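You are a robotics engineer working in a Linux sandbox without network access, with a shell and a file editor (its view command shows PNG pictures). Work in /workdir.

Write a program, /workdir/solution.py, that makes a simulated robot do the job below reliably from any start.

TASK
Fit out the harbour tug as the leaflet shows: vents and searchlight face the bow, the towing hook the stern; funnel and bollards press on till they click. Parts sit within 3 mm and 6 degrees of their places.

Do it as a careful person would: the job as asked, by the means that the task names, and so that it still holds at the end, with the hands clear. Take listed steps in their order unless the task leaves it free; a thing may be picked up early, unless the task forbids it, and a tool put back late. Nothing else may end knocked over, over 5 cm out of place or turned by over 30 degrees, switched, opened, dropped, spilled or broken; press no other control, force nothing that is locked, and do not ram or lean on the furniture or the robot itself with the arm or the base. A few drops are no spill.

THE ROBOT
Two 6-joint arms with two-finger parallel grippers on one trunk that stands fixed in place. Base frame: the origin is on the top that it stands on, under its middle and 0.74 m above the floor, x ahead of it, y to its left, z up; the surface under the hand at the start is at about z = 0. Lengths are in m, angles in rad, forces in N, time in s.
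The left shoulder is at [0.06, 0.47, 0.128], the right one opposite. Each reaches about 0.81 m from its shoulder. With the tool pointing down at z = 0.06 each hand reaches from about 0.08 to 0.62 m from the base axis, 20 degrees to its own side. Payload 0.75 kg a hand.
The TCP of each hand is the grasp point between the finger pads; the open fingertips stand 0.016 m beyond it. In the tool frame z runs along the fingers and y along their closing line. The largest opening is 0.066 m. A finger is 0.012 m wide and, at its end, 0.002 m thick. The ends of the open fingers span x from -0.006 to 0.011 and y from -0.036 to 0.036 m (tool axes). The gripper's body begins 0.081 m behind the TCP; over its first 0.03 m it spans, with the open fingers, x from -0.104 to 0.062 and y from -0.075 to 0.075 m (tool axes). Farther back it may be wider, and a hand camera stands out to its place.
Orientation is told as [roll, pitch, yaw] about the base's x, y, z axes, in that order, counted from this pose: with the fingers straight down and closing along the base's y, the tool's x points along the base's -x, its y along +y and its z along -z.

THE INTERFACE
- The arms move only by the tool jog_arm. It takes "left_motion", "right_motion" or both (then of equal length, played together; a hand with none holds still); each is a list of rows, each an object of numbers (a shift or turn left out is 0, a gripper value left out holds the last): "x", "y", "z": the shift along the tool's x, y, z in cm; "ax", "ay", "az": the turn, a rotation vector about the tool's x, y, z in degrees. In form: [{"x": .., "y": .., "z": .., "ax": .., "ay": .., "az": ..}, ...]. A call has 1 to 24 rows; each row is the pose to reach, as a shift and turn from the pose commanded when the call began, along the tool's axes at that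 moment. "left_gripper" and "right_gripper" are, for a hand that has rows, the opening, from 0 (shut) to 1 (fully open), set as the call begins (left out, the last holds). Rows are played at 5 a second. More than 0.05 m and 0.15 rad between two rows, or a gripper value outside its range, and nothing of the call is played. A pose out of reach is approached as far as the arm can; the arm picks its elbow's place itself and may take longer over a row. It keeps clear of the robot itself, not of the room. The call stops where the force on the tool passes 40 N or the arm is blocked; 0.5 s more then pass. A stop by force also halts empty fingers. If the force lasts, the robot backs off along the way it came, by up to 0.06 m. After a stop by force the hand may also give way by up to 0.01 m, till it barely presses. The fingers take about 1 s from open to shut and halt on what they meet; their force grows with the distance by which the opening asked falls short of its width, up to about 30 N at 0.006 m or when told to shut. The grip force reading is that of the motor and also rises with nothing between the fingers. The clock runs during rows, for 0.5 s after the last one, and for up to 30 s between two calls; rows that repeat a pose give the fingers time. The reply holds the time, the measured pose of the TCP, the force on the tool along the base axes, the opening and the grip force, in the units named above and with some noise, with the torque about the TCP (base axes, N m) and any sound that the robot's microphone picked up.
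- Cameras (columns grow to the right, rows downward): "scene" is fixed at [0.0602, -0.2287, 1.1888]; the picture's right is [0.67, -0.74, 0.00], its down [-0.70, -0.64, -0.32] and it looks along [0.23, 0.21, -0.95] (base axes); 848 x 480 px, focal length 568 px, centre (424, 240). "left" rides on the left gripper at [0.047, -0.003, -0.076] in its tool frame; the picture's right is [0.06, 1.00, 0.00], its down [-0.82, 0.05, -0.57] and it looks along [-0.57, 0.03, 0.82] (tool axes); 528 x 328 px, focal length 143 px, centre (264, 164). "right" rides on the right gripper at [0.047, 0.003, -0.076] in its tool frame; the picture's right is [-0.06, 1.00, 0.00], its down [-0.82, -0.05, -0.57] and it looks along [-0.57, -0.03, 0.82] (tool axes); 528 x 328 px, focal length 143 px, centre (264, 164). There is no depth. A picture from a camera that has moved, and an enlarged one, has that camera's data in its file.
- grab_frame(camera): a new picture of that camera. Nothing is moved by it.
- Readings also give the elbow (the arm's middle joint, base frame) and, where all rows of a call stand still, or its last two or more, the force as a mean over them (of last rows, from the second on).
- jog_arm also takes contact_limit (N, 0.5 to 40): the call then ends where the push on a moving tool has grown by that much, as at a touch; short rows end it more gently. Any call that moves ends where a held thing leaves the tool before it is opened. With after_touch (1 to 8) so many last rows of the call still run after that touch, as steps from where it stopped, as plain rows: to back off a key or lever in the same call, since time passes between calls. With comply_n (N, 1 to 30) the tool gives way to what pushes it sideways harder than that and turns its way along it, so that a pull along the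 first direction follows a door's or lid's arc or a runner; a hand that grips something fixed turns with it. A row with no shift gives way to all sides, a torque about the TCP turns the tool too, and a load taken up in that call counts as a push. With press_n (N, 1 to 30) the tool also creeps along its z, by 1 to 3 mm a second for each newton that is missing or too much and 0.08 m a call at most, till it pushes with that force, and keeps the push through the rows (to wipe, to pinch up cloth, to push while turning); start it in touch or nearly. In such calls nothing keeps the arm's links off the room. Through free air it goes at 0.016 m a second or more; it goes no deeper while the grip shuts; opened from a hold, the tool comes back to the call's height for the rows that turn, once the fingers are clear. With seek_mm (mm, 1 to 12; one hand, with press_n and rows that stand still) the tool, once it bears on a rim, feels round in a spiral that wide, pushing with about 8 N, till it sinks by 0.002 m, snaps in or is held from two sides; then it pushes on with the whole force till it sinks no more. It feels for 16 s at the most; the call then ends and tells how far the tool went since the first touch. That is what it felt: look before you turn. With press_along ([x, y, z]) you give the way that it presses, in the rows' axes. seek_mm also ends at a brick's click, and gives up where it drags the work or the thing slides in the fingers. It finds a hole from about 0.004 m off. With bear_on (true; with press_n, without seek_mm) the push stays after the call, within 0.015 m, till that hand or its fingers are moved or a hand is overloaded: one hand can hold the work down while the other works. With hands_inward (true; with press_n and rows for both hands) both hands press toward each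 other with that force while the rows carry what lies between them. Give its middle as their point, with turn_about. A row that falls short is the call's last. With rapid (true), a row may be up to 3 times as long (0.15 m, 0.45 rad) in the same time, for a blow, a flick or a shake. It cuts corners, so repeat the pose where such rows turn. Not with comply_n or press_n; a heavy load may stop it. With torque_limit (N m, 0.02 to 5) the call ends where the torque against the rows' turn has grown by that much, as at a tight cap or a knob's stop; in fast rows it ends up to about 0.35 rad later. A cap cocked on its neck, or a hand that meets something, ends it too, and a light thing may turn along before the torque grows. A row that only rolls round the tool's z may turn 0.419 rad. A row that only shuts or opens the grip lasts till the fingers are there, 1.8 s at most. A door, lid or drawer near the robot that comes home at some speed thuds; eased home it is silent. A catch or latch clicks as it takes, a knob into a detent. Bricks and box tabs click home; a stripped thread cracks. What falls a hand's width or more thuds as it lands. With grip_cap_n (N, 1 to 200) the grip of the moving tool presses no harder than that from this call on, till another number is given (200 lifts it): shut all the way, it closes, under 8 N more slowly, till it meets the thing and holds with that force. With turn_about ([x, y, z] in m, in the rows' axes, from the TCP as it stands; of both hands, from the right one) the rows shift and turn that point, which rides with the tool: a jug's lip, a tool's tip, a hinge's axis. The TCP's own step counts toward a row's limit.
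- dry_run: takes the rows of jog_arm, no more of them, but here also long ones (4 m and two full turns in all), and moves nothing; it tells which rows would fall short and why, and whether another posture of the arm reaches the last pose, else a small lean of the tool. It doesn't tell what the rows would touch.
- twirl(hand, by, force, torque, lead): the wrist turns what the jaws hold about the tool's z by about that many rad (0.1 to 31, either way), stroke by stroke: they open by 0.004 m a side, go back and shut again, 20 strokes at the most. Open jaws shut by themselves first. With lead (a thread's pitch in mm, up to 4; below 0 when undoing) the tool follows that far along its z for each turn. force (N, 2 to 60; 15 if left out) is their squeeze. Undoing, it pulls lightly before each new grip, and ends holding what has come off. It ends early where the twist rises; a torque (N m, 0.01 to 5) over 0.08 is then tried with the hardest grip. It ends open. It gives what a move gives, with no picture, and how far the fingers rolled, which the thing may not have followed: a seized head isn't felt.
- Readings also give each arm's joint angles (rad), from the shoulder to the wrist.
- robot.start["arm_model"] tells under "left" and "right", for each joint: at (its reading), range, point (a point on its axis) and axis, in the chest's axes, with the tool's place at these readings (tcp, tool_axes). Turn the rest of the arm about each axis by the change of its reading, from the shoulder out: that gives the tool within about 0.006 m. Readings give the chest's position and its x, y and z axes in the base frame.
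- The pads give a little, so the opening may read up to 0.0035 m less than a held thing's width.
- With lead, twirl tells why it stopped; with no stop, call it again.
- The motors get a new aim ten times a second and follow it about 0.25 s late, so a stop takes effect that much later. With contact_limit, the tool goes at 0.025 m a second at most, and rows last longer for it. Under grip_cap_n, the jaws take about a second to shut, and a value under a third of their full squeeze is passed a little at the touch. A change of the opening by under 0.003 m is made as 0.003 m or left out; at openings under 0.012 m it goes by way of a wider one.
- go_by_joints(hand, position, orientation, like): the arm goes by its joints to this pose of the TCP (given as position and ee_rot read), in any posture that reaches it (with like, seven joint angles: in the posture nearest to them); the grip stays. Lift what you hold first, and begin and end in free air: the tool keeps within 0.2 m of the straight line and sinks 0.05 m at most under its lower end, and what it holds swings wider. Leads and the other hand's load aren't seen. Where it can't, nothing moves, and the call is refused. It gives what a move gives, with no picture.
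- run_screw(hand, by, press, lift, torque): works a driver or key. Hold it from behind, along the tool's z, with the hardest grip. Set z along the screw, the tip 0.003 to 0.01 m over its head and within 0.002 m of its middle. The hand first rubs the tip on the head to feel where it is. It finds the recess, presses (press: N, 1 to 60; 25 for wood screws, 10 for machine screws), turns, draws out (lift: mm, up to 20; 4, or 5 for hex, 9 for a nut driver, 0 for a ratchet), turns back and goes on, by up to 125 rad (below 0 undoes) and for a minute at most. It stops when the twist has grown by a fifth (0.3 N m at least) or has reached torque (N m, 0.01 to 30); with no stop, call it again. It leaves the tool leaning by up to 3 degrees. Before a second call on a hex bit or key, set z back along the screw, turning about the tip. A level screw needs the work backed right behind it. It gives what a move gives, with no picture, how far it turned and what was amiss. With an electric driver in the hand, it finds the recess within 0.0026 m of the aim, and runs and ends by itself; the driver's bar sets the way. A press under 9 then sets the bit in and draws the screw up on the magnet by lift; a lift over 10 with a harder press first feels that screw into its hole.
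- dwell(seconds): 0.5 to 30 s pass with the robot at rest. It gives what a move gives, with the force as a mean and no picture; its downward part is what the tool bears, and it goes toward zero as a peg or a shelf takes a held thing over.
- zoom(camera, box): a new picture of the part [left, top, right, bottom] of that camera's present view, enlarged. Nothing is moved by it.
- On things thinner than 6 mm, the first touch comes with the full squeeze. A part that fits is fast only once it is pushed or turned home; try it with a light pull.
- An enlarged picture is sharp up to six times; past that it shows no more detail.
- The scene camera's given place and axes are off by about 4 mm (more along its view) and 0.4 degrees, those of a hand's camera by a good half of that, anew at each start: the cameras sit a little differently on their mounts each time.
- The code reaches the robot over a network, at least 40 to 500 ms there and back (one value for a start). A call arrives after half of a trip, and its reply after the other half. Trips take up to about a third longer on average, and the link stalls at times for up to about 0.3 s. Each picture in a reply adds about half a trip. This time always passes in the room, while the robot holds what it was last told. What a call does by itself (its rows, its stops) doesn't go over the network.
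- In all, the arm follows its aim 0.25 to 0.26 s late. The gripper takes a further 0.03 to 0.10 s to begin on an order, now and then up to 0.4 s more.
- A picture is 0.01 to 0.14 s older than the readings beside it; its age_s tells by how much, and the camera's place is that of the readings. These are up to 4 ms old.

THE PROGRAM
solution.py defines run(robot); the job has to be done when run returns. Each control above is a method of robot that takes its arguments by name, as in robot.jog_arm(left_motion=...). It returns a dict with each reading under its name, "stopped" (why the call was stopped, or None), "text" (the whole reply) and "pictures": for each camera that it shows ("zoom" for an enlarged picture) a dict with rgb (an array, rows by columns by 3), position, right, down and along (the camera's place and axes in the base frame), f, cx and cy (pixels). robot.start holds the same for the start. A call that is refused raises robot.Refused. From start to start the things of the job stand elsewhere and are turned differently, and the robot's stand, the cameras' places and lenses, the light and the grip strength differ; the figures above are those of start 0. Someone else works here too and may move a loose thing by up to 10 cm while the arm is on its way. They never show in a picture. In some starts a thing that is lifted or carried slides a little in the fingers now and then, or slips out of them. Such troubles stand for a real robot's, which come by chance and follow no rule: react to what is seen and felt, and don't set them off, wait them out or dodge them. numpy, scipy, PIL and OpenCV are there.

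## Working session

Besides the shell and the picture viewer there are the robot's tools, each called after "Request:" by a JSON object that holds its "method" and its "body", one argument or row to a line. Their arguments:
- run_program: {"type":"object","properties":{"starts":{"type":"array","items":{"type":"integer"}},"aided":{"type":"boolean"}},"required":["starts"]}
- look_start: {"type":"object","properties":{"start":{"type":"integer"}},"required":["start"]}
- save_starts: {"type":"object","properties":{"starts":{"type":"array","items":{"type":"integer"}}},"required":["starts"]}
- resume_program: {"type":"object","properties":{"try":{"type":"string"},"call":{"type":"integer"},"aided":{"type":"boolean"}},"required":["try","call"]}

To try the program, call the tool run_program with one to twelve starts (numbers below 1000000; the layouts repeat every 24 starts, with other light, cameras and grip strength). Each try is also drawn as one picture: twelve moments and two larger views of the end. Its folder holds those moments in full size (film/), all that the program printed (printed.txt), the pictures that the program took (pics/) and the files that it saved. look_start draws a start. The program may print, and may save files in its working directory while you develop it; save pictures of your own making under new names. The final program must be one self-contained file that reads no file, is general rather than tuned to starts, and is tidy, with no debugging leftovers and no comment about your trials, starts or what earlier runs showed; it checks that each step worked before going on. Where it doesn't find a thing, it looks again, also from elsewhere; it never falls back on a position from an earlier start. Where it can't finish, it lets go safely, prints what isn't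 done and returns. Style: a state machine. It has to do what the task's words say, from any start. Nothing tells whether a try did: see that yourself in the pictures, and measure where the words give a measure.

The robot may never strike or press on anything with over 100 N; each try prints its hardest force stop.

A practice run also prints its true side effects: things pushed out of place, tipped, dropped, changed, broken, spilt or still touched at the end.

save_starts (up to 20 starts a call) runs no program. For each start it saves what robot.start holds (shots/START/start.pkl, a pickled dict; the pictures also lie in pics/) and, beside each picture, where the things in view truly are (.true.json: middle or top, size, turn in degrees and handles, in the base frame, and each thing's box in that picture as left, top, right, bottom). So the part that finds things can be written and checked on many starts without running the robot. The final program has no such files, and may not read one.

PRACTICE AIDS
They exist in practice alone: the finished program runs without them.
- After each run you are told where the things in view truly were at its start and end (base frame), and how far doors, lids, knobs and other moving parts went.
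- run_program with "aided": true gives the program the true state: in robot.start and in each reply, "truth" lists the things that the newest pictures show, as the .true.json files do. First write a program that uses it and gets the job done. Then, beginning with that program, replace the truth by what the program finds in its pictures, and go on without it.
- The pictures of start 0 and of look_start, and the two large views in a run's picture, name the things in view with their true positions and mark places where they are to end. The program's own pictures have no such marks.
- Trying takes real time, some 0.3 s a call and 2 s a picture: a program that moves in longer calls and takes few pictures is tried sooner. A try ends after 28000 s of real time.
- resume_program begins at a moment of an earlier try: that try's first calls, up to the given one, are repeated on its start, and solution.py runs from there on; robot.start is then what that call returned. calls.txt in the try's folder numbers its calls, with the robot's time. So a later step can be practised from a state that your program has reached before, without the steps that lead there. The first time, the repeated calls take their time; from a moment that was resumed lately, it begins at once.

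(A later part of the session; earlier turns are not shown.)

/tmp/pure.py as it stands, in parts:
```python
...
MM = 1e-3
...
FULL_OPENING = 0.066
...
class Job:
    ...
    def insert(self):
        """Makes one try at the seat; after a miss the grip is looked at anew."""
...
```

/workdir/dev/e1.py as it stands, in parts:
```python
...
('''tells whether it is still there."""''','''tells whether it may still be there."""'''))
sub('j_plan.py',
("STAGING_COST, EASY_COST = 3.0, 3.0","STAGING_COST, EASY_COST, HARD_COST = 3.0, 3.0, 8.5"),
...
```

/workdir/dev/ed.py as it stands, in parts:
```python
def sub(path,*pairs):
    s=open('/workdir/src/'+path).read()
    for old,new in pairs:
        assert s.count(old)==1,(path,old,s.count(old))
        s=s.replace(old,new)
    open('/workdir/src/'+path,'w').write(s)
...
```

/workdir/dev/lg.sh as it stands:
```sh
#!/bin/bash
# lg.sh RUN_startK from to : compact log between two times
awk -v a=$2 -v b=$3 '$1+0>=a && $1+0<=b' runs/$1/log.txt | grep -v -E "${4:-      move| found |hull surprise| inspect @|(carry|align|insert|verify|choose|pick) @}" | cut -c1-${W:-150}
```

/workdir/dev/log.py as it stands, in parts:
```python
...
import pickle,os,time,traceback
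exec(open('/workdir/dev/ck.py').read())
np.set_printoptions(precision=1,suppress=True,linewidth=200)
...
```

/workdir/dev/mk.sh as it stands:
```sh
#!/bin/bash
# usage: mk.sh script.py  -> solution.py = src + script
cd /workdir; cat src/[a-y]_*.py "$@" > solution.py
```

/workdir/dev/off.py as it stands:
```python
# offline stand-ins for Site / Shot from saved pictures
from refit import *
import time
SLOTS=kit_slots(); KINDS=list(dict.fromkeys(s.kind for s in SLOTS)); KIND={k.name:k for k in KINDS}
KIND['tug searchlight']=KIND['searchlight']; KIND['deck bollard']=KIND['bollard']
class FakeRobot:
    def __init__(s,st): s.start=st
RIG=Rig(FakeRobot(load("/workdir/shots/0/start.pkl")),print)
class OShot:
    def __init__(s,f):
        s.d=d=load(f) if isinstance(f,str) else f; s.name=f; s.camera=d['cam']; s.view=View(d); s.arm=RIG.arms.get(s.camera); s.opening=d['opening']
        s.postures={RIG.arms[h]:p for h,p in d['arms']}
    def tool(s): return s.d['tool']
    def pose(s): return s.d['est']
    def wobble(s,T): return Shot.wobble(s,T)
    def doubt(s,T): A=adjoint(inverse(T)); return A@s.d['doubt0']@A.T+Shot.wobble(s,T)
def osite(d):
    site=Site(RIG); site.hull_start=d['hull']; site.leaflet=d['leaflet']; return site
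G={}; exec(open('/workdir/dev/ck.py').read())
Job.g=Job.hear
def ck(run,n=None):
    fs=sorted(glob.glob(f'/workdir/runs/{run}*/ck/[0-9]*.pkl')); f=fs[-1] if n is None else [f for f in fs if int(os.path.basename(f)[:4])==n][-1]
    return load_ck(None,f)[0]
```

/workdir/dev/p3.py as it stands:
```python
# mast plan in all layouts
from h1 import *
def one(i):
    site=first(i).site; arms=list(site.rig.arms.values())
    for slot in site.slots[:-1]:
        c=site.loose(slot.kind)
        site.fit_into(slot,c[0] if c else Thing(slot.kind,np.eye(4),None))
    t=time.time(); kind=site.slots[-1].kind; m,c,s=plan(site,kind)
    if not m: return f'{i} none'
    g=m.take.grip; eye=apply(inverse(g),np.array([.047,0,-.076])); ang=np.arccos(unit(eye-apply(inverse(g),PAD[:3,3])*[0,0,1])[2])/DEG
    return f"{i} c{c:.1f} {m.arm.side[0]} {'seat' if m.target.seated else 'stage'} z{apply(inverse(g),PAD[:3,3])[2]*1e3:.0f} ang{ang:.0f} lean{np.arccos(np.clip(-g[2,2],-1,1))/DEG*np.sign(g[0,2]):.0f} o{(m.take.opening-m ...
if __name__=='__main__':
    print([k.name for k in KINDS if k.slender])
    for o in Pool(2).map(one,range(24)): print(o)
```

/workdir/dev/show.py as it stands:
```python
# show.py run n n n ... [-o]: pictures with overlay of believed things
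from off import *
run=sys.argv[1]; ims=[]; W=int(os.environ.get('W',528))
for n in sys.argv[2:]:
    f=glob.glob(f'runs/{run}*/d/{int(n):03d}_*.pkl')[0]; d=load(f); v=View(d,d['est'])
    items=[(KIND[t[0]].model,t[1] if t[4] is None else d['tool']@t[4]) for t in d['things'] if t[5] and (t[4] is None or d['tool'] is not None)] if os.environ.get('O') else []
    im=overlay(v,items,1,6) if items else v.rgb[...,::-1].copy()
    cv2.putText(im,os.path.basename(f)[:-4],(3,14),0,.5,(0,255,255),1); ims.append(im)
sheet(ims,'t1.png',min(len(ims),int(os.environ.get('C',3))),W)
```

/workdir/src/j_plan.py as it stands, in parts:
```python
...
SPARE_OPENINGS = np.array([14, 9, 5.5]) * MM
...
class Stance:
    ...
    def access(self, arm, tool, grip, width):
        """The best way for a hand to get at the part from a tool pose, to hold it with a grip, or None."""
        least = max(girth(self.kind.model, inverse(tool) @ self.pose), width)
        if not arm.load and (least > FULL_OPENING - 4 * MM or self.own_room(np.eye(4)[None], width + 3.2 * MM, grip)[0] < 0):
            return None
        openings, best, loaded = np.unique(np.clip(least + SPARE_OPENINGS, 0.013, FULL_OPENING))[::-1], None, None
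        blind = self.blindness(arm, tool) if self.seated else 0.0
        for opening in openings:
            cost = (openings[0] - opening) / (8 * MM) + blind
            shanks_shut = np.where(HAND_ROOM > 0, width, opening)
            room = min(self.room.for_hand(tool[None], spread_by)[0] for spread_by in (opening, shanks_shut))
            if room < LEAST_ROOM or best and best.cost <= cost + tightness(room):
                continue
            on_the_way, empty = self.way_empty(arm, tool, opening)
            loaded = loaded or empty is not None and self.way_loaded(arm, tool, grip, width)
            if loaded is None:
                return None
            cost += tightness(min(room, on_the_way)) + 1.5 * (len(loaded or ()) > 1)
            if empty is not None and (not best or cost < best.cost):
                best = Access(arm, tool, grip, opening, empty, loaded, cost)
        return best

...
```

```bash
cd /workdir && W=170 dev/lg.sh 028_start69 985 1130; echo; W=170 dev/lg.sh 028_start81 275 360
```

```text
 987.6    ground [-1.2 -1.4 -0.   0.  -0.  -0.7]
 987.6    #244 seated True searchlight sup0.78 n204 tint0.81 sh1.00 s81 [-0.2 -1.  -0.7 -0.9 -0.1 -0.4] v [-93. -58. -98.]
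 987.6 plan_move @726
 987.6 approach @726 mast left w7 [37d o14 c1.7 sk0|37d o14 c1.7] seat [526.  75.  66.]
 999.4    #245 confirm mast sup0.67 n174 tint0.67 sh0.94 s179 [ 2.8  1.  -0.4 -0.1 -0.3 -1.5]
 999.4 approach @729 mast left w7 [38d o14 c1.8 sk0|37d o14 c1.7] seat [528.  77.  66.]
1000.6    #246 confirm mast sup0.65 n187 tint0.72 sh1.00 s189 [ 0.2 -0.7  0.  -0.1  0.1 -0.7]
1008.9 EVENT    grasp False mast w 0.0 of 6.5
1012.0 look_about @740
1012.0 EVENT look_about mast
1012.0 search_deck @742
1012.0 plan_move @742
1012.0 approach @742 mast right w7 [49d o15 c8.9 sk8|45d o14 c1.7] seat [534.  -5.   5.]
1023.3    #249 confirm mast sup0.76 n137 tint0.56 sh0.92 s240 [-1.1  4.9  0.1 -0.7  0.1 -0.8]
1023.3 plan_move @745
1023.3 approach @745 mast right w7 [33d o14 c6.1 sk0|60d o14 c2.8] seat [532.  -0.   6.]
1026.9    #250 confirm mast sup0.67 n227 tint0.65 sh0.93 s230 [-0.3 -4.5 -0.2 -0.5  0.2 -0.1]
1034.0    grasp True mast w 5.4 of 6.5
1042.8    #251 grip sup0.65 n181 tint0.68 sh0.86 s198 [-1.7 -0.3  4.7  3.1 -0.6 -1.8] w 5.4
1043.7    #252 grip sup0.65 n176 tint0.70 sh0.86 s195 [-0.  0. -0.  0. -0. -0.] w 5.4
1043.7    ground [ 0.2 -0.   0.   0.  -0.  -0. ]
1048.0    bear 2.5 left -1.6 at [-1.  -0.6  0.8  0.2  0.1 -0.3]
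1049.5    bear 11.0 left 0.5 at [-0.7  0.2  0.7  0.6  0.3 -0.6]
1049.5    #254 grip sup0.64 n180 tint0.59 sh0.87 s173 [ 0.4  0.1 -0.4  0.6 -0.5  0. ] w 5.4
1049.5    TRY mast True 1 [-1.1 -0.6  1.1  0.1  0.6 -0. ] rise 1.4 lean 61
1055.0    ground [ 0.5  0.1  0.1  0.  -0.1 -0.1]
1055.0 EVENT    #256 seated False mast sup0.36 n231 tint0.37 sh1.00 s18 [-5.  -0.8  3.   7.8  0.1  0.1] v [-13.]
1055.0 feel @772
1055.0 EVENT feel mast
1062.2    ground [ 0.4 -0.   0.1  0.  -0.1 -0. ]
1062.2 EVENT    #258 FACING mast [ 0. 16.]
1062.2 EVENT    #258 seated False mast sup0.21 n304 tint0.38 sh1.00 s-57 [ -1.1   2.    2.6  -1.1 -10.   -3.4] v [16.]
1064.9    ground [ 0.7 -0.2  0.2 -0.  -0.1  0. ]
1064.9 EVENT    #260 FACING mast [ 0. 22.]
1064.9 EVENT    #260 seated False mast sup0.24 n264 tint0.48 sh1.00 s-9 [-2.6 -2.6  4.2 10.6 -2.9  1.8] v [22.]
1064.9 mend @780
1064.9 EVENT mend mast
1064.9 look_about @780
1064.9 EVENT look_about mast
1064.9 search_deck @782
1067.2 search_deck @785
1067.2 plan_move @785
1067.2 approach @785 mast right w7 [9d o14 c0.1 sk0|7d o14 c0.4] seat [364. -88. 143.]
1075.8    #265 confirm mast sup0.66 n139 tint0.91 sh1.00 s173 [-1.5  0.5 -0.1 -0.5  1.   2.2]
1082.8    grasp True mast w 5.8 of 6.8
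1084.8    #266 grip sup0.72 n164 tint0.52 sh0.97 s173 [-0.1 -0.1 -2.4 -0.5 -1.  -1.7] w 5.8
1084.8    ground [-0.2 -0.6  0.2 -0.1  0.   0. ]
1087.2    bear 2.5 left -2.6 at [-1.   0.  -0.2 -0.3  0.   0.1]
1088.7    bear 13.0 left -0.4 at [-0.7 -0.2 -0.4 -0.4 -0.1 -0. ]
1088.7    #268 grip sup0.75 n146 tint0.41 sh0.97 s148 [ 0.1 -0.  -0.1 -0.3 -0.7 -0.4] w 5.8
1088.7    TRY mast True 1 [-0.4  0.2 -0.2  0.1 -0.6  0.4] rise 0.0 lean 7
1093.4    ground [ 0.6  0.3  0.1  0.1 -0.1  0. ]
1093.4    #270 seated True mast sup0.64 n171 tint0.95 sh1.00 s165 [-0.4 -0.2  0.   0.2 -0.  -0.6] v [-28.]
1093.4 review @805
1099.4    ground [ 0.1  0.3  0.   0.1 -0.  -0. ]
1099.4    #272 seated True bollard sup0.74 n163 tint0.35 sh0.96 s40 [ 0.5  0.3  0.   0.1 -0.1  0. ] v []
1099.4 review @809
1100.9    ground [ 0.3 -0.2  0.2 -0.  -0.   0. ]
1100.9    #274 seated True bollard sup0.76 n163 tint0.23 sh0.97 s36 [ 0.5 -0.5  0.1  0.   0.   0.3] v []
1100.9 review @812
1109.9    ground [-0.1  0.1  0.1 -0.   0.  -0.1]
1109.9    #276 seated True bollard sup0.64 n164 tint0.36 sh0.97 s30 [-0.6 -0.6 -0.3  0.2  0.1 -0.3] v []
1109.9 review @817
1109.9    ground [-0.3  0.   0.4 -0.   0.1 -0. ]
1109.9    #278 seated True bollard sup0.71 n136 tint0.22 sh0.97 s32 [-0.1 -0.5 -0.2 -0.2 -0.  -0.3] v []
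1109.9 review @819
1109.9    ground [-0.3 -0.   0.3 -0.   0.1 -0. ]
1109.9    #280 seated True anchor winch sup0.66 n359 tint0.39 sh1.00 s93 [-0.3 -0.9 -0.4 -0.2  0.2 -0. ] v [-463.]
1109.9 review @821
1119.3    ground [-0.1 -0.2  0.2 -0.1  0.   0. ]
1119.3    #282 seated True lifeboat sup0.89 n287 tint0.94 sh1.00 s230 [-0.2  0.4  0.2 -0.1 -0.1 -0.3] v [-978.]
1119.3 review @826
1119.3    ground [-0.6  0.3  0.1  0.   0.  -0.1]
1119.3    #284 seated True towing post sup0.68 n145 tint0.46 sh0.90 s42 [-0.2  0.3 -0.2 -0.1 -0.4 -0.9] v [-127.  -87. -117.]
1119.3 review @828
1119.3    ground [-0.6  0.7  0.   0.   0.   0.6]
1119.3    #287 seated True cowl vent sup0.72 n136 tint0.44 sh1.00 s44 [-0.7 -0.1 -0.2 -0.1 -0.2 -1.1] v [-207. -235. -196.]
1119.3 review @831
1123.6    ground [-0.6  1.2 -0.4  0.  -0.1 -0.2]
1123.6    #290 seated True cowl vent sup0.59 n214 tint0.81 sh0.99 s80 [-0.9  0.2 -0.3 -0.4  0.3 -0.7] v [-198. -184. -215.]
1123.6 review @835
1123.6    ground [-0.8  1.2 -0.5  0.1 -0.  -0.1]
1123.6    #293 seated True funnel sup0.83 n301 tint0.63 sh0.94 s218 [ 0.4  0.1 -0.4  0.  -0.  -0.1] v []
1123.6 review @838
1126.9    ground [-2.9 -0.5  0.4  0.1  0.  -0.7]
1126.9    #296 seated True searchlight sup0.69 n220 tint0.79 sh1.00 s84 [-0.3 -0.2 -0.1 -0.  -0.  -0.4] v [-147.  -86. -151.]
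1126.9 review @842

 275.2    #98 grip sup0.82 n199 tint0.32 sh1.00 s59 [-0.8 -0.1 -0.2 -0.3  1.9  0.2] w 20.9
 275.2    ground [ 0.1  0.3  0.9  0.  -0.   0. ]
 280.4    bear 2.5 left -3.9 at [-0.8  0.4 -2.7 -0.3  0.4 -0.2]
 282.1    bear 7.0 left -0.6 at [-0.9 -0.1 -0.6 -0.5  0.6 -0.2]
 282.1    #100 grip sup0.80 n227 tint0.56 sh1.00 s84 [-0.1 -0.2  0.4  1.   0.7  0.1] w 20.9
 282.1    TRY radio receiver True 1 [-0.6 -0.2 -1.  -1.2 -0.4 -0.4] rise -0.6 lean 2
 286.9    ground [-0.1  0.  -0.4  0.   0.   0. ]
 286.9    #102 seated True radio receiver sup0.87 n206 tint0.85 sh1.00 s111 [-0.3 -0.9 -0.3  0.  -0.  -0. ] v [-219.]
 286.9 review @201
 295.0    ground [-0.5  0.4  0.1  0.1  0.1 -0.1]
 295.0    #104 seated True drive motor sup0.80 n356 tint0.40 sh0.97 s138 [ 0.1  0.   0.4 -0.3 -0.6 -0.2] v [-421.]
 295.0 review @205
 295.0    ground [-0.4  0.3  0.1  0.   0.  -0.1]
 295.0 EVENT    #106 seated False ballast weight sup0.90 n136 tint0.76 sh0.78 s71 [-0.2 -1.5  3.2 -5.2  0.2  0.3] v [-140.]
 304.1    ground [-0.6 -0.3 -0.1 -0.1  0.   0. ]
 304.1 EVENT    #108 seated False ballast weight sup0.79 n158 tint0.21 sh0.97 s47 [ 0.2 -3.9  3.  -6.2 -0.1  0.4] v [-156.]
 314.5    ground [-0.3  0.3  0.1  0.  -0.   0.1]
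 314.5 EVENT    #110 seated False ballast weight sup0.82 n209 tint0.37 sh1.00 s49 [-0.7 -3.7  0.2 -5.4 -2.5 -0.2] v [-201.]
 314.5 mend @216
 314.5 EVENT mend ballast weight
 314.5 plan_move @216
 314.5 approach @216 ballast weight left w26 [5d o14 c0.1 sk0|0d o14 c0.0] seat [369.  38.  78.]
 318.2    #111 confirm ballast weight sup0.90 n124 tint0.94 sh1.00 s80 [ 0.5 -1.6 -1.8  0.8  0.9 -0.4]
 326.8    grasp True ballast weight w 25.6 of 26.0
 334.6    #112 grip sup0.74 n231 tint0.35 sh1.00 s62 [-0.3 -0.  -1.9  0.1 -0.2  0.7] w 25.6
 334.6    ground [ 0.1 -0.2  0.  -0.1 -0.  -0. ]
 337.8    bear 2.5 left -2.5 at [ 0.3  0.4 -1.3  0.1 -0.  -0. ]
 339.6    bear 9.0 left -1.6 at [ 0.2  0.5 -1.6  0.  -0.  -0. ]
 339.6    #114 grip sup0.75 n208 tint0.33 sh1.00 s56 [ 0.6  0.1 -1.1 -0.4 -0.6 -0.5] w 25.6
 339.6    TRY ballast weight True 1 [-0.   0.1 -0.6  0.6  0.4  0.5] rise -0.3 lean 0
 344.3    ground [-0.1 -0.3 -0.4 -0.1 -0.   0. ]
 344.3    #116 seated True ballast weight sup0.88 n183 tint0.88 sh1.00 s89 [ 0.2  0.1 -0.8  0.3  0.4  0.5] v [-331.]
 344.3 review @237
 353.1    ground [-0.5 -0.3 -0.4 -0.1  0.  -0. ]
 353.1    #118 seated True ballast weight sup0.78 n155 tint0.38 sh0.97 s57 [ 0.1 -0.5  0.3  0.6  0.4  0.9] v [-370.]
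 353.1 review @241
 356.2    ground [-0.5  0.1  0.  -0.   0.  -0. ]
 356.2    #120 seated True battery pack sup0.59 n284 tint0.44 sh1.00 s65 [ 0.2  0.3  0.3  0.  -0.1  0.3] v [-352.]
 356.2 review @244
 360.0    ground [-0.7 -0.3  0.1 -0.1  0.   0. ]
 360.0    #122 seated True radio receiver sup0.73 n242 tint0.42 sh1.00 s70 [ 0.2 -0.6 -0.4  0.3 -0.4 -0.3] v [-287.]
 360.0 plan_move @247
 360.0 approach @247 bollard left w12 [31d o9 c11.3 sk16|33d o7 c4.8] stage [463.  30.   6.]
```

```bash
cd /workdir && W=170 dev/lg.sh 028_start69 999 1012 "xxxx"; W=170 dev/lg.sh 028_start69 1048 1056 "xxxx"; O=1 C=4 W=400 python3 dev/show.py 028_start69 246 247 254 256 258 260 265 270
```

```text
 999.4    #245 confirm mast sup0.67 n174 tint0.67 sh0.94 s179 [ 2.8  1.  -0.4 -0.1 -0.3 -1.5]
 999.4 approach @729 mast left w7 [38d o14 c1.8 sk0|37d o14 c1.7] seat [528.  77.  66.]
1000.6    #246 confirm mast sup0.65 n187 tint0.72 sh1.00 s189 [ 0.2 -0.7  0.  -0.1  0.1 -0.7]
1000.6 pick @731
1001.7       move [ 1.   0.2  0.4 -0.1 -0.2  0.4]  
1002.9       move [ 4.2  1.9  1.1  0.  -0.1  0.3]  
1003.8       move [ 2.5  1.9  0.8 -0.1  0.  -0.1]  
1004.6       move [ 1.7  1.6 -0.6 -0.   0.1  0. ]  
1005.4       move [-0.2  0.8 -0.8 -0.1 -0.   0.2]  
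1008.9 EVENT    grasp False mast w 0.0 of 6.5
1012.0       move [ 1.  -0.1  0.2  0.1 -0.2  0. ]  
1012.0 look_about @740
1012.0 EVENT look_about mast
1012.0    #248 found mast [534.  -5.   5.] up-0.1 sh1.00 True
1012.0 search_deck @742
1012.0 inspect @742
1012.0 choose @742
1012.0 plan_move @742
1012.0 approach @742 mast right w7 [49d o15 c8.9 sk8|45d o14 c1.7] seat [534.  -5.   5.]
1048.0       move [-0.9 -0.8 -1.6  0.2  0.1 -0.3] push 2 [-2.2, -3.1, 9.8]
1048.0    bear 2.5 left -1.6 at [-1.  -0.6  0.8  0.2  0.1 -0.3]
1049.5       move [ 0.4  0.2  0.5  0.4  0.2 -0.3] push 11 [-4.5, -4.2, 24.5]
1049.5    bear 11.0 left 0.5 at [-0.7  0.2  0.7  0.6  0.3 -0.6]
1049.5    #254 grip sup0.64 n180 tint0.59 sh0.87 s173 [ 0.4  0.1 -0.4  0.6 -0.5  0. ] w 5.4
1049.5    TRY mast True 1 [-1.1 -0.6  1.1  0.1  0.6 -0. ] rise 1.4 lean 61
1050.6       move [ 0.1  0.  -0.1  0.2  0.4 -0.2] push 2 [-7.6, -7.3, 6.2]
1053.2       move [ 0.3 -0.  -2.4 -0.3 -0.   0.1]  
1053.9       move [-0.8  0.3 -0.5 -0.   0.2  0.2]  
1055.0       move [-1.  -0.8 -0.2 -0.1  0.1  0.1]  
1055.0 verify @770
1055.0    #255 hull surprise [ 0.5  0.   0.1  0.  -0.1 -0.1] rest [ 0.3  0.   0.   0.  -0.1 -0.1]
1055.0    ground [ 0.5  0.1  0.1  0.  -0.1 -0.1]
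1055.0 EVENT    #256 seated False mast sup0.36 n231 tint0.37 sh1.00 s18 [-5.  -0.8  3.   7.8  0.1  0.1] v [-13.]
1055.0 feel @772
1055.0 EVENT feel mast
```

View /workdir/t1.png

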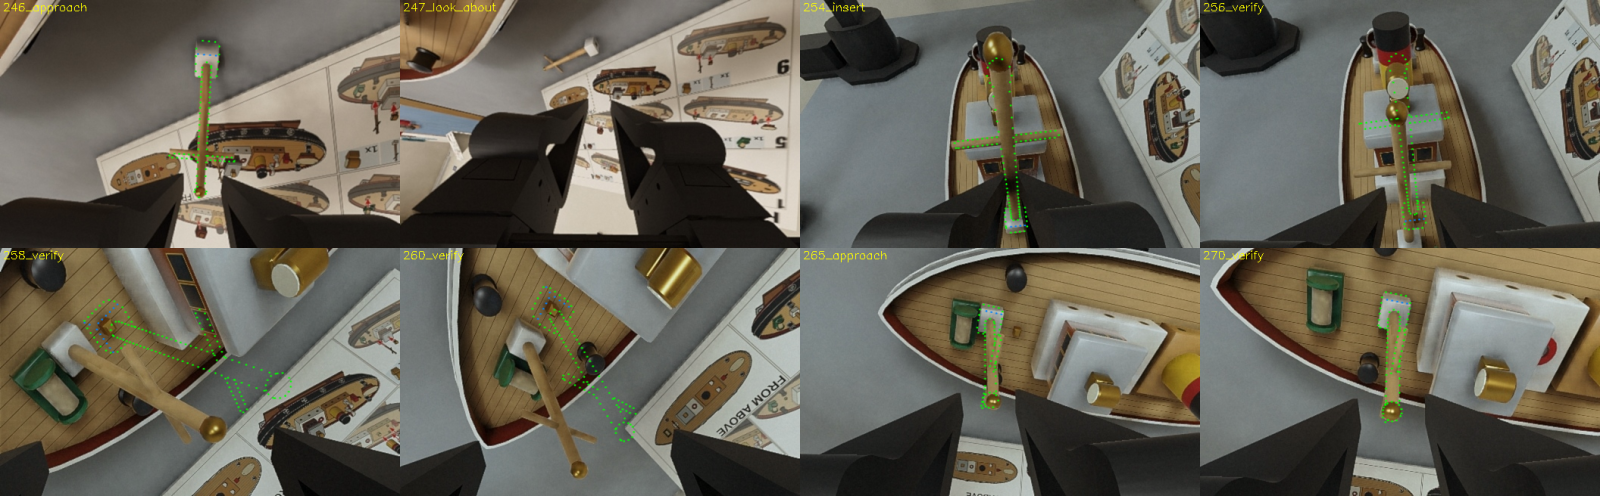

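```bash
cd /workdir && W=150 dev/lg.sh 028_start81 190 262 | grep -v ground | head -30; cat src/i_find.py
```

```text
 192.1    #85 confirm ballast weight sup0.74 n118 tint0.89 sh1.00 s55 [-0.4 -0.4 -2.2 -0.2 -0.  -0.9]
 200.7    grasp True ballast weight w 25.6 of 26.0
 212.3    #86 grip sup0.71 n164 tint0.60 sh1.00 s54 [-1.3 -0.6 -0.5 -0.   3.1 -0. ] w 25.6
 217.8    bear 2.5 left -2.9 at [-1.1 -1.  -1.7 -0.4  0.3  0.3]
 219.4    bear 7.0 left -0.1 at [-0.9 -3.3 -0.2 -1.   0.4  0.3]
 219.4    #88 grip sup0.72 n117 tint0.65 sh1.00 s38 [-0.7  0.1  0.5  1.4 -1.1  1.6] w 25.6
 219.4    TRY ballast weight True 1 [-1.3 -4.1 -0.7 -2.1  2.  -1. ] rise 0.4 lean 11
 226.6    #90 seated True ballast weight sup0.80 n142 tint0.95 sh1.00 s58 [ 0.2 -1.6  0.4 -0.1  0.1  0. ] v [-101.]
 226.6 plan_move @157
 226.6 approach @157 battery pack right w19 [0d o14 c0.0 sk0|0d o14 c0.0] seat [189.  28.  13.]
 231.4    #91 confirm battery pack sup0.77 n150 tint0.80 sh1.00 s109 [ 0.3 -0.5 -0.3 -0.1  0.5 -0.1]
 239.9    grasp True battery pack w 17.8 of 19.0
 245.1    #92 grip sup0.70 n183 tint0.27 sh1.00 s41 [ 0.3  0.  -2.1 -0.3 -0.2 -0.2] w 17.8
 248.5    bear 2.5 left -1.6 at [-1.1 -0.4 -0.4 -0.2  0.2  0. ]
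 249.9    bear 7.0 left -0.4 at [-1.  -0.4 -0.4 -0.1  0.2  0. ]
 249.9    #94 grip sup0.68 n192 tint0.17 sh1.00 s33 [ 0.5  0.  -0.8  1.  -0.1  0.2] w 17.8
 249.9    TRY battery pack True 1 [-1.2 -0.   0.4 -0.3  1.2 -0.2] rise 0.7 lean 0
 256.8    #96 seated True battery pack sup0.79 n220 tint0.85 sh1.00 s118 [ 0.4  0.4  0.7  0.1  0.3 -0.2] v [-268.]
 256.8 plan_move @179
 256.8 approach @179 radio receiver right w22 [0d o14 c0.0 sk0|0d o14 c0.0] seat [120. -67.  10.]

# ---------------------------------------------------------------- finding parts in pictures

WORK_AREA = np.array([[-0.065, -0.56], [0.68, 0.56]])
DECK_POINTS = np.array([[x, y, DECK + 1] for x in range(-180, 180, 6) for y in range(-48, 49, 6)
                        if (abs(y) < 30 if abs(x) > 100 else abs(y) > 33)]) * MM
SURE_VOTES = 8.0


def on_table(points):
    return ((points[..., :2] > WORK_AREA[0]) & (points[..., :2] < WORK_AREA[1])).all(-1)


def level_doubt(T, shift, height, tilt, turn):
    """The covariance of a pose from deviations (mm, degrees) along and about the base's axes."""
    carry = adjoint(frame(axes=T[:3, :3].T))
    return carry @ spread([shift, shift, height], [tilt, tilt, turn]) @ carry.T


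def swept(points, shifts):
    """The x, y and z of the points after each of the shifts."""
    return np.float32(points.T.copy())[:, None] + np.float32(shifts.T.copy())[:, :, None]


class Spot:
    """A place where a picture shows something unknown: a convex outline at the height of a low part."""

    def __init__(self, outline):
        self.outline, self.middle = outline, (outline.min(0) + outline.max(0)) / 2
        self.radius = np.linalg.norm(outline - self.middle, axis=1).max()


class Search:
    """Tells parts from the bare table in one picture; but names the known things that are to be looked for too."""

    level, ground, doubt = 0.0, (0, 0, -0.1), (2, 0.3, 0.3, 6)

    def __init__(self, site, shot, but=()):
        self.site, self.shot, self.but, self.likenesses = site, shot, list(but), {}
        self.refresh()
        tint = np.log((self.view.image + 10) / (self.grey() + 10))
        self.tint = np.stack([tint[..., 0] - tint[..., 1], tint[..., 2] - tint[..., 1], tint.mean(2)])
        self.bare = np.maximum(self.likeness(self.ground), 0.3)

    def grey(self):
        """The table's colour in this picture, or in the camera's last one that showed enough of it."""
        enough = self.free.mean() > 0.1
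        if enough or self.shot.camera not in self.site.greys:
            pixels = self.view.image[(self.free > 0) | (not enough)][::7]
            dull = np.ptp(pixels, axis=1) / (pixels.mean(1) + 1)
            self.site.greys[self.shot.camera] = np.median(pixels[dull <= np.percentile(dull, 55)], 0)
        return self.site.greys[self.shot.camera]

    def shows_ground(self, points):
        free = (np.abs(points[..., :2] - WORK_AREA.mean(0)) < np.ptp(WORK_AREA, axis=0) / 2 + 0.03).all(-1)
        free[free] = ~self.view.blockers.hides(points[free], self.view.pose[:3, 3], 2 * MM)
        return free

    def refresh(self):
        """Works out anew where the picture shows the ground, as far as the known things go."""
        self.view = self.site.view(self.shot, self.but)
        pixels = np.stack(np.meshgrid(*[np.arange(1.5, size, 4) for size in self.view.shape]), -1)
        free = self.shows_ground(self.view.on_level(pixels, self.level))
        self.free = cv2.resize(free.astype(np.uint8), tuple(self.view.shape), interpolation=cv2.INTER_NEAREST)

    def likeness(self, colour):
        if colour not in self.likenesses:
            (red, blue, light), depth = self.tint, float(np.hypot(*colour[:2]))
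            share = np.clip((red * colour[0] + blue * colour[1]) / (depth ** 2 + 1e-6), 0.55, 1.2)
            off = ((red - share * colour[0]) ** 2 + (blue - share * colour[1]) ** 2) / (0.06 + 0.1 * depth) ** 2
            light = np.maximum(light, colour[2]) if colour == COLOURS["black"] else light
            self.likenesses[colour] = np.exp(-0.5 * (off + (light - colour[2]) ** 2 / (0.4 + 0.4 * min(depth, 0.5)) ** 2))
        return self.likenesses[colour]

    def hints(self, names):
        """For each colour, how much more each pixel is like it than like the ground."""
        return np.array([self.likeness(COLOURS[name]) - self.bare for name in names])

    def scale(self, point):
        """Pixels to the metre at a point."""
        return self.view.f / max((point - self.view.pose[:3, 3]) @ self.view.pose[:3, 2], 0.03)

    def spots(self):
        """The places on the table where there are edges or colours that nothing known accounts for."""
        sharp = self.view.edge_field(1).max(0) > 50
        odd = (np.hypot(self.tint[0], self.tint[1]) > 0.25) | (self.tint[2] > 0.35)
        marks = (sharp | odd) * cv2.erode(self.free, np.ones((3, 3)))
        _, labels, stats, _ = cv2.connectedComponentsWithStats(cv2.morphologyEx(marks, cv2.MORPH_CLOSE, np.ones((5, 5))))
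        spots = []
        for label in np.nonzero(stats[1:, cv2.CC_STAT_AREA] > 12)[0] + 1:
            pixels = cv2.convexHull(np.argwhere(labels == label)[:, ::-1].astype(np.float32))[:, 0]
            spot = Spot(self.view.on_level(pixels, 0.012))
            if on_table(spot.middle) and min(cv2.minAreaRect(pixels)[1]) > 4 * MM * self.scale(spot.middle):
                spot.marks = stats[label, cv2.CC_STAT_AREA] / self.scale(spot.middle) ** 2
                spots.append(spot)
        return sorted(spots, key=lambda spot: -spot.marks)

    def spot_of(self, thing):
        corners = thing.corners()
        corners[:, 2] = np.minimum(corners[:, 2], 0.05)
        return Spot(self.view.on_level(self.view.project(corners), 0.012))

    def judge(self, kind, fit):
        """Adds to a fit how well the colours agree, how much of the part shows, and what it explains in all."""
        eye = apply(inverse(fit.pose), self.view.pose[:3, 3])
        points, colours = kind.model.surface(eye)
        points = apply(fit.pose, points)
        seen = self.view.sees(points)
        length = fit.count * 3.0 / self.scale(fit.pose[:3, 3]) / MM
        fit.kind, fit.shown, fit.traced, fit.tinted, fit.score = kind, seen.mean(), (fit.support - 0.3) * length, 0.0, 0.0
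        if seen.any():
            names, which = np.unique(colours[seen], return_inverse=True)
            local = apply(inverse(self.view.pose), points[seen]).T
            fit.tinted = self.view.look_up(np.array([self.likeness(COLOURS[name]) for name in names]), which, local).mean()
            hint = self.view.look_up(self.hints(names), which, local).mean()
            fit.score = (fit.support - 0.35 + 0.6 * hint) * length
        return fit

    def confirm(self, kind, T, cov):
        """Fits a part near a pose."""
        return self.judge(kind, locate(kind.model, self.view, T, cov + self.shot.doubt(T), 3.0, 1500))

    def vote(self, thing, T, cov):
        """Adds how well the picture bears out each facing of a part that stands at about a pose."""
        if len(thing.votes) > 1 and T[2, 2] > 0.95:
            thing.votes += [self.confirm(thing.kind, T @ facing, cov).score for facing in thing.kind.facings]

    def guesses(self, kind, rest, spot):
        """The likeliest poses of a part that lies in a certain way at a spot."""
        view, model, scale = self.view, kind.model, self.scale(spot.middle)
        radius = np.linalg.norm(apply(rest, model.points)[:, :2], axis=1).max()
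        step = max(radius / 9, 1.3 / scale, spot.radius / 25, 1.3 * MM)
        span = np.arange(0, spot.radius + 0.6 * radius, step)
        shifts = np.stack(np.meshgrid(*[np.r_[-span[:0:-1], span]] * 2, [0.0]), -1).reshape(-1, 3)
        centre = view.on_level(view.project(spot.middle), self.level + min(apply(rest, model.centre)[2], 0.025))
        centre[2] = self.level
        period = 2 * np.pi / (kind.turns if abs(rest[2, 2]) > 0.99 else 1)
        names = sorted(set(model.colours) - {""})
        layers = self.hints(names) * self.free
        into_view = inverse(view.pose)
        shifts = shifts @ view.pose[:3, :3]

        def colour_scores(layers, T, shifts, most):
            points, colours = model.surface(apply(inverse(T), view.pose[:3, 3]))
            some = slice(None, None, len(points) // most + 1)
            places = swept(apply(into_view @ T, points[some]), shifts)
            return view.look_up(layers, np.searchsorted(names, colours[some]), places).mean(1)

        inside = cv2.fillConvexPoly(np.zeros_like(self.free), cv2.convexHull(np.int32(view.project(spot.outline))), 1)
        likely = (layers + self.bare) * (inside & self.free)
        rough = np.max([colour_scores(likely, frame(centre, rot_z(yaw)) @ rest, shifts, 25)
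                        for yaw in np.arange(0, period, np.pi / 4)], 0)
        if rough.max() < 0.15:
            return []
        shifts = shifts[np.argsort(-rough)[:250]]
        first = shifts[:30].mean(0)
        centre, shifts = centre + view.pose[:3, :3] @ first, shifts - first
        blur = 2 * int(0.8 * step * scale + 0.5) + 1
        field = (view.edge_field(blur) - 35) * (self.free > 0)
        found = []
        for yaw in np.arange(0, period - 1e-6, period / np.ceil(period / min(1.8 * step / radius, 0.27))):
            T = frame(centre, rot_z(yaw)) @ rest
            trace = view.outline(model, T, max(3.0, radius * scale / 9), blocked=False)
            edges = view.look_up(field, trace.directions(), swept(apply(trace.local, trace.points), shifts))
            scores = edges @ trace.shares() / 100 + 0.6 * colour_scores(layers, T, shifts, 50)
            found.append((scores.max(), yaw, shifted(T, view.pose[:3, :3] @ shifts[scores.argmax()])))
        peaks = [entry for before, entry, after in zip(found[-1:] + found, found, found[1:] + found[:1])
                 if entry[0] >= max(before[0], after[0], 0.05)]
        return [(score, T) for score, _, T in peaks]

    def recognise(self, kinds, spot, any_way=False):
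        """The fits of parts at a spot, the best first."""
        fits = []
        for kind in kinds:
            found = [entry for rest in (kind.rests if any_way else kind.usual) for entry in self.guesses(kind, rest, spot)]
            found.sort(key=lambda entry: -entry[0])
            fits += [self.confirm(kind, T, level_doubt(T, *self.doubt)) for score, T in found[:4] if score > 0.6 * found[0][0]]
        return sorted(fits, key=lambda fit: -fit.score)


class DeckSearch(Search):
    """Looks for parts that lie, maybe tilted, at about a level: on the deck, or on what some steps have fitted."""

    ground, doubt = (0.185, -0.36, 0.0), (2, 5, 8, 8)

    def __init__(self, site, shot, level, steps):
        self.level, self.steps = level, steps
        super().__init__(site, shot)

    def grey(self):
        points = apply(self.site.hull(), DECK_POINTS)
        column, row = np.int32(self.view.project(points[self.view.sees(points, 0.0)]) + 0.5).T
        if len(row) < 15:
            return self.site.greys[self.shot.camera]
        return (np.median(self.view.image[row, column], 0) + 10) / [1.37, 1.137, 0.793] - 10

    def shows_ground(self, points):
        floors = [HULL] + [slot.thing for slot in self.site.fitted() if slot.step < 4 or slot.step in self.steps]
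        free = (np.abs(apply(inverse(self.site.hull()), points) - HULL.centre) < HULL.size / 2 + 0.015)[..., :2].all(-1)
        free[free] = ~Cover(self.site.blockers(self.shot, floors)).hides(points[free], self.view.pose[:3, 3], MM)
        return free

    def spots(self):
        """Squares that cover the level, as far as the picture shows it."""
        square = np.array([[-1, -1, 0], [1, -1, 0], [1, 1, 0], [-1, 1, 0]]) * 0.03
        spots = [Spot(apply(self.site.hull(), square + [x, y, self.level + 0.012]))
                 for x in np.arange(-0.192, 0.22, 0.05) for y in (-0.045, 0.0, 0.045)]
        if self.steps:
            tops = Cover([entry for slot in self.site.fitted() if slot.step in self.steps
                          for entry in slot.kind.model.placed(slot.thing.pose)])
            spots = [spot for spot in spots if tops.distance(spot.middle[None], 1.0) < 0.035]
        return [spot for spot in spots if self.view.frames(spot.middle[None], 20).all()]

    def settled(self, fit):
        """The fit's pose, moved along the line of sight till the part rests on something; None if it can't."""
        model = fit.kind.model
        shifts = np.outer(np.arange(-15, 15, 0.5) * MM, unit(apply(fit.pose, model.centre) - self.view.pose[:3, 3]))
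        free = Room(self.site.solids()).for_load(frames(fit.pose[:3, 3] + shifts, fit.pose[:3, :3]), model) > -MM
        return shifted(fit.pose, shifts[free][-1]) if free.any() and not free[-1] else None


def alike(kind, A, B):
    """Whether two poses of a part are much the same, but for its equal turns."""
    turn = min(gap(A, B @ equal)[1] for equal in kind.equals)
    return turn < 0.5 and np.linalg.norm(apply(A, kind.model.centre) - apply(B, kind.model.centre)) < 0.4 * kind.model.size.max()


def plain(fit):
    return fit.support > 0.55 and fit.tinted > 0.25 and fit.shown > 0.6


def likely(fit):
    return fit.support > 0.5 and fit.tinted > (0.25 if fit.support < 0.75 else 0.12) and fit.score > 20


def borne_out(fit):
    """Whether a fit bears out a part that was known to be there."""
    return likely(fit) or fit.support > 0.62 and fit.traced > 25


def take_stock(site, shot, any_way=False, keep=()):
    """Brings the list of loose parts, but for those to keep, in line with a picture; one that seems gone gets a last look."""
    search, doubted = Search(site, shot), []
    for thing in site.loose():
        if thing not in keep and search.view.frames(thing.skin()).mean() > 0.95:
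            search.view = site.view(shot, [thing])
            fit = search.confirm(thing.kind, thing.pose, thing.cov)
            if thing.sure and borne_out(fit):
                if shot.arm and plain(fit):
                    thing.pose = fit.pose
            elif fit.shown > min(thing.shown, 0.6):
                site.things.remove(thing)
                doubted.append(thing)
    tried = []
    while True:
        search.refresh()
        spots = [search.spot_of(thing) for thing in doubted]
        spots = [spot for spot in search.spots() + spots if search.view.frames(spot.middle[None], 25).all()
                 and all(np.linalg.norm(spot.middle - middle) > 0.006 for middle in tried)]
        if not spots or len(tried) > 12:
            break
        tried.append(spots[0].middle)
        fits = search.recognise(site.wanted(), spots[0], any_way or any(thing.fallen() for thing in doubted))
        fits = [fit for fit in fits if likely(fit) and not site.occupied(fit)]
        if fits and (plain(fits[0]) or fits[0].kind in site.missing()):
            best = fits[0]
            rivals = [fit.score for fit in fits if fit.kind is not best.kind or not alike(best.kind, fit.pose, best.pose)]
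            thing = Thing(best.kind, best.pose, level_doubt(best.pose, 2, 0.5, 0.4, 3))
            former = [old for old in doubted if old.kind is best.kind and np.linalg.norm(old.middle() - thing.middle()) < 0.04]
            doubted = [old for old in doubted if old not in former]
            thing.shown, thing.eyes = best.shown, sum((old.eyes for old in former), [])
            thing.sure = bool(shot.arm) and plain(best) and max(rivals, default=0) < 0.86 * best.score
            thing.votes[0] = SURE_VOTES * thing.sure
            unmoved = [old for old in former if old.sure and np.linalg.norm(old.middle() - thing.middle()) < 4 * MM]
            site.add(unmoved[0] if unmoved and not thing.sure else thing)
    for old in doubted:
        if (old.sure or not old.eyes) and old.kind in site.missing() and not site.occupied(old):
            old.sure, old.shown, old.eyes = False, 0.5, []
            site.things.append(old)


def take_stock_aboard(site, shot):
    """Lists the missing parts that a picture shows lying on the hull, its hatches or its wheelhouse."""
    fits = []
    for level, steps in ((DECK * MM - 0.004, ()), (0.103, (3,)), (0.147, (7, 8))):
        search = DeckSearch(site, shot, level, steps)
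        fits += [(fit, search) for spot in search.spots() for fit in search.recognise(site.missing(), spot, True) if plain(fit)]
    for fit, search in sorted(fits, key=lambda found: -found[0].score):
        pose = search.settled(fit) if likely(fit) and fit.kind in site.missing() and not site.occupied(fit) else None
        if pose is not None:
            thing = Thing(fit.kind, pose, level_doubt(pose, 2, 1.5, 4, 4))
            thing.sure = True
            site.add(thing)


def look_again(site, shot, thing):
    """Corrects the pose of a part, and of those beside it, by a close picture; tells whether it may still be there."""
    search, kind = Search(site, shot, [thing]), thing.kind
    best = search.confirm(kind, thing.pose, thing.cov)
    if not thing.aboard():
        for fit in search.recognise([kind], search.spot_of(thing), thing.fallen()):
            if fit.score > (1.05 if alike(kind, fit.pose, thing.pose) else 1.2) * best.score and not site.occupied(fit, [thing]):
                best = fit
    if not borne_out(best) or thing.aboard() and best.support < 0.58:
        return best.shown < 0.45
    thing.votes *= alike(kind, best.pose, thing.pose)
    thing.pose = min(best.pose @ kind.equals, key=lambda pose: gap(pose, thing.pose)[1])
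    search.vote(thing, thing.pose, thing.cov)
    if thing.votes.argmax():
        thing.face_as_seen()
        thing.pose = search.confirm(kind, thing.pose, thing.cov).pose
    take_stock(site, shot, keep=[thing])
    return True


def scan(site, camera, any_way=False):
    """Looks over the table with one camera, and more closely at whatever is unknown or unsure."""
    rig = site.rig
    wide = Search(site, rig.shoot(camera))
    eye, framed = wide.view.pose[:3, 3], []
    clear = wide.view.sees(site.unseen, 0.012, 20) & (np.linalg.norm(site.unseen - eye, axis=1) < wide.view.f / 380)
    site.unseen = site.unseen[~clear]
    spots = [spot for spot in wide.spots() if site.missing() and wide.scale(spot.middle) > 300]
    if camera in rig.arms:
        spots += [wide.spot_of(thing) for thing in site.loose() if not thing.sure and unit(eye - thing.middle())[2] > 0.8
                  and site.view(wide.shot, [thing]).sees(thing.skin()).mean() > 0.5]
    for spot in spots:
        if not any(view.frames(spot.outline, 25).all() for view in framed):
            shot = rig.shoot(camera, np.r_[spot.outline, spot.outline + 0.015 * UP], 0.025, 6.0)
            take_stock(site, shot, any_way)
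            framed.append(shot.sight())


def table_points(site):
    """Points all over the bare table, a little above it."""
    steps = [np.arange(low + 0.02, high - 0.04, 0.02) for low, high in WORK_AREA.T]
    grid = np.stack(np.meshgrid(*steps, [0.01]), -1).reshape(-1, 3)
    if site.leaflet is not None:
        local = apply(inverse(site.leaflet), grid)
        grid = grid[(local[:, 0] < 0) | (np.abs(local[:, 1]) > 0.21)]
    return grid[Cover(site.solids()).distance(grid, 0.02) > 0.008]


def deck_stations(site, point, reach):
    """Points round each of the stretches of the deck that lie within reach of a point, the nearest first."""
    corners = np.array([[x, y, z] for x in (-0.07, 0, 0.07) for y in (-0.06, 0, 0.06) for z in (0.085, 0.11)])
    stations = [apply(site.hull(), corners + [x, 0, 0]) for x in (-0.155, -0.05, 0.055, 0.16)]
    distances = [np.linalg.norm((points.mean(0) - point)[:2]) for points in stations]
    return [stations[k] for k in np.argsort(distances) if distances[k] < reach]


def look_at(site, points, distance, but=(), earlier=(), slant=0.0):
    """Takes a hand's camera to a good view of the points, at about a slant and unlike earlier ones; tells the arm."""
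    middle, cover = (points.min(0) + points.max(0)) / 2, Cover(site.solids(but))
    ways = [rot_z(turn + lean) @ rot_y(lean) @ UP for lean in (0.1, 0.35, 0.6, 0.85) for turn in np.arange(6) * np.pi / 3]
    merits = [(~cover.hides(points, middle + distance * way)).mean() - 0.3 * (1 + 4 * slant) * (np.arccos(way[2]) - slant) ** 2
              - 0.5 * sum(unit(eye - middle) @ way > 0.93 for eye in earlier) for way in ways]
    for k in np.argsort(merits)[::-1]:
        choices = [(effort(arm.joints(), posture) + 8 * np.linalg.norm(middle - arm.chain.base[:3, 3]), arm, posture)
                   for arm in site.rig.arms.values() if not arm.load
                   for posture in viewpoints(site, arm, middle + distance * ways[k], middle)[:1]]
        for _, arm, posture in sorted(choices, key=lambda choice: choice[0]):
            if route(site, arm, posture, FULL_OPENING) is not None:
                travel(site, arm, posture, FULL_OPENING)
                return arm
    return None
```

```bash
cd /workdir && grep -n "class Cover" -A62 src/b_shape.py | head -90
```

```text
86:class Cover:
87-    """Convex bodies in one frame, which may hide things or stand in the way."""
88-
89-    def __init__(self, placed):
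90-        self.planes, low, high = [], [], []
91-        for solid, T in placed:
92-            normals, corners = solid.normals @ T[:3, :3].T, apply(T, solid.corners)
93-            self.planes.append(np.c_[normals, solid.offsets + normals @ T[:3, 3]].astype(np.float32))
94-            low.append(corners.min(0) - solid.radius)
95-            high.append(corners.max(0) + solid.radius)
96-        self.low, self.high = np.reshape(low, (-1, 3)), np.reshape(high, (-1, 3))
97-
98-    def hides(self, points, eye, margin=0.0, own=None):
99-        """Which of the points the eye can't see; own numbers the body that each point lies on."""
100-        hidden, sights = np.zeros(len(points), bool), np.float32(points - eye)
101-        centres, radii = (self.low + self.high) / 2 - eye, np.linalg.norm(self.high - self.low, axis=1) / 2 + margin
102-        grazing = np.sqrt(np.maximum((centres ** 2).sum(1) - radii ** 2, 0)) - (np.linalg.norm(centres, axis=1) < radii)
103-        passed = np.float32(centres) @ (sights / np.linalg.norm(sights, axis=1)[:, None]).T > np.float32(grazing)[:, None]
104-        if own is not None:
105-            passed &= own != np.arange(len(radii))[:, None]
106-        for k in np.nonzero(passed.any(1))[0]:
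107-            rays = np.nonzero(passed[k] & ~hidden)[0]
108-            normals, limit = self.planes[k][:, :3], self.planes[k][:, 3:] + np.float32(margin)
109-            near = normals @ points[rays].T.astype(np.float32) - limit
110-            drop = near - (normals @ eye[:, None].astype(np.float32) - limit)
111-            falling = drop > 0
112-            cross = near / np.where(falling, drop, np.minimum(drop, -1e-9))
113-            enter, leave = np.where(falling, cross, 0).max(0, initial=0), np.where(falling, 1, cross).min(0, initial=1)
114-            hidden[rays] = enter < leave
115-        return hidden
116-
117-    def distance(self, points, most):
118-        """At least how far each point is from the bodies, told up to most."""
119-        distance = np.full(len(points), most, np.float32)
120-        points = np.ascontiguousarray(points.T, np.float32)
121-        low, high = points.min(1, initial=np.inf), points.max(1, initial=-np.inf)
122-        for k in np.nonzero(((self.low - most < high) & (self.high + most > low)).all(1))[0]:
123-            boxed = np.maximum(self.low[k, :, None] - points, points - self.high[k, :, None]).max(0)
124-            near = np.nonzero(boxed < distance)[0]
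125-            planed = (self.planes[k][:, :3] @ points[:, near] - self.planes[k][:, 3:]).max(0)
126-            distance[near] = np.minimum(distance[near], np.maximum(planed, boxed[near]))
127-        return distance
128-
129-
130-class Model:
131-    """A rigid thing made of solids, of lines drawn on them, and of bulk whose edges aren't looked for."""
132-
133-    def __init__(self, solids, lines=(), bulk=()):
134-        self.solids = list(solids) + list(bulk)
135-        self.edges = np.concatenate([s.edges for s in solids] + list(lines))
136-        self.owner = np.full(len(self.edges), -1)
137-        own = [k for k, s in enumerate(solids) for _ in s.edges]
138-        self.owner[:len(own)] = own
139-        self.cover = Cover(self.placed(np.eye(4)))
140-        self.low, self.high = self.cover.low.min(0), self.cover.high.max(0)
141-        self.centre, self.size = (self.low + self.high) / 2, self.high - self.low
142-        self.box = np.array([[x, y, z] for x in (0, 1) for y in (0, 1) for z in (0, 1)]) * self.size + self.low
143-        skins = [s.skin(max(np.sort(self.size)[1] / 12, 1.8 * MM)) for s in self.solids]
144-        points, normals = (np.concatenate(part) for part in zip(*skins))
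145-        outer = self.cover.distance(points + 0.3 * MM * normals, MM) > 0
146-        self.points, self.normals = points[outer], normals[outer]
147-        self.bearer = np.concatenate([np.full(len(p), k) for k, (p, _) in enumerate(skins)])[outer]
148-        self.colours = np.array([s.colour or "" for s in self.solids])[self.bearer]
```

```bash
cd /workdir && cat > /tmp/e.py <<'EOF'
import sys; sys.path.insert(0,'/workdir/dev')
from ed import *
sub('j_plan.py',
("""        openings, best, loaded = np.unique(np.clip(least + SPARE_OPENINGS, 0.013, FULL_OPENING))[::-1], None, None
""","""        spares = np.r_[22 * MM, SPARE_OPENINGS] if self.kind.slender and not self.seated else SPARE_OPENINGS
        openings, best, loaded = np.unique(np.clip(least + spares, 0.013, FULL_OPENING))[::-1], None, None
"""),
("(openings[0] - opening) / (8 * MM) + blind","(openings[0] - opening) / (0.57 * spares[0]) + blind"))
EOF
python3 /tmp/e.py && python3 dev/p3.py | awk '{printf "%s; ", $0} END{print ""}' && cat src/[a-y]_*.py > /tmp/pure.py && python3 dev/names.py /tmp/pure.py; rm -f dev/STOP; dev/mk.sh dev/log.py dev/rE.py; rm -rf /tmp/src_029; cp -r src /tmp/src_029; df -h /workdir | tail -1
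```

```text
['cowl vent', 'mast']; 0 c6.0 l seat z70 ang64 lean-38 o14 yard0.26 5s; 1 c0.7 r seat z56 ang34 lean-7 o22 yard0.00 1s; 2 c0.7 r seat z56 ang34 lean-7 o22 yard0.00 1s; 3 c0.7 r seat z56 ang34 lean-7 o22 yard0.00 1s; 4 c0.6 r seat z56 ang26 lean0 o22 yard0.00 0s; 5 c0.6 r seat z56 ang26 lean0 o22 yard0.00 1s; 6 c0.6 r seat z56 ang26 lean0 o22 yard0.00 1s; 7 c4.6 r seat z70 ang49 lean-22 o6 yard0.26 4s; 8 c0.6 r seat z56 ang26 lean0 o22 yard0.00 0s; 9 c0.6 r seat z56 ang26 lean0 o22 yard0.00 0s; 10 c1.8 r seat z56 ang41 lean-15 o22 yard0.26 0s; 11 c0.6 r seat z56 ang26 lean0 o22 yard0.00 0s; 12 c0.6 r seat z56 ang26 lean0 o22 yard0.00 0s; 13 c0.6 r seat z56 ang26 lean0 o22 yard0.00 0s; 14 c0.6 r seat z56 ang26 lean0 o22 yard0.00 0s; 15 c1.1 r seat z56 ang26 lean0 o22 yard0.00 1s; 16 c0.6 r seat z56 ang26 lean0 o22 yard0.00 0s; 17 c0.6 r seat z56 ang26 lean0 o22 yard0.00 0s; 18 c0.7 r seat z56 ang34 lean-7 o22 yard0.00 1s; 19 c0.6 r seat z56 ang26 lean0 o22 yard0.00 0s; 20 c0.7 r seat z56 ang34 lean-7 o22 yard0.00 1s; 21 c4.8 l stage z56 ang41 lean-15 o22 yard0.00 3s; 22 c0.6 r seat z56 ang26 lean0 o22 yard0.00 0s; 23 c1.0 r seat z56 ang41 lean-15 o22 yard0.26 0s; 
attrs never read []
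long lines []
/dev/vda        252G  6.6G   75G   9% /
```

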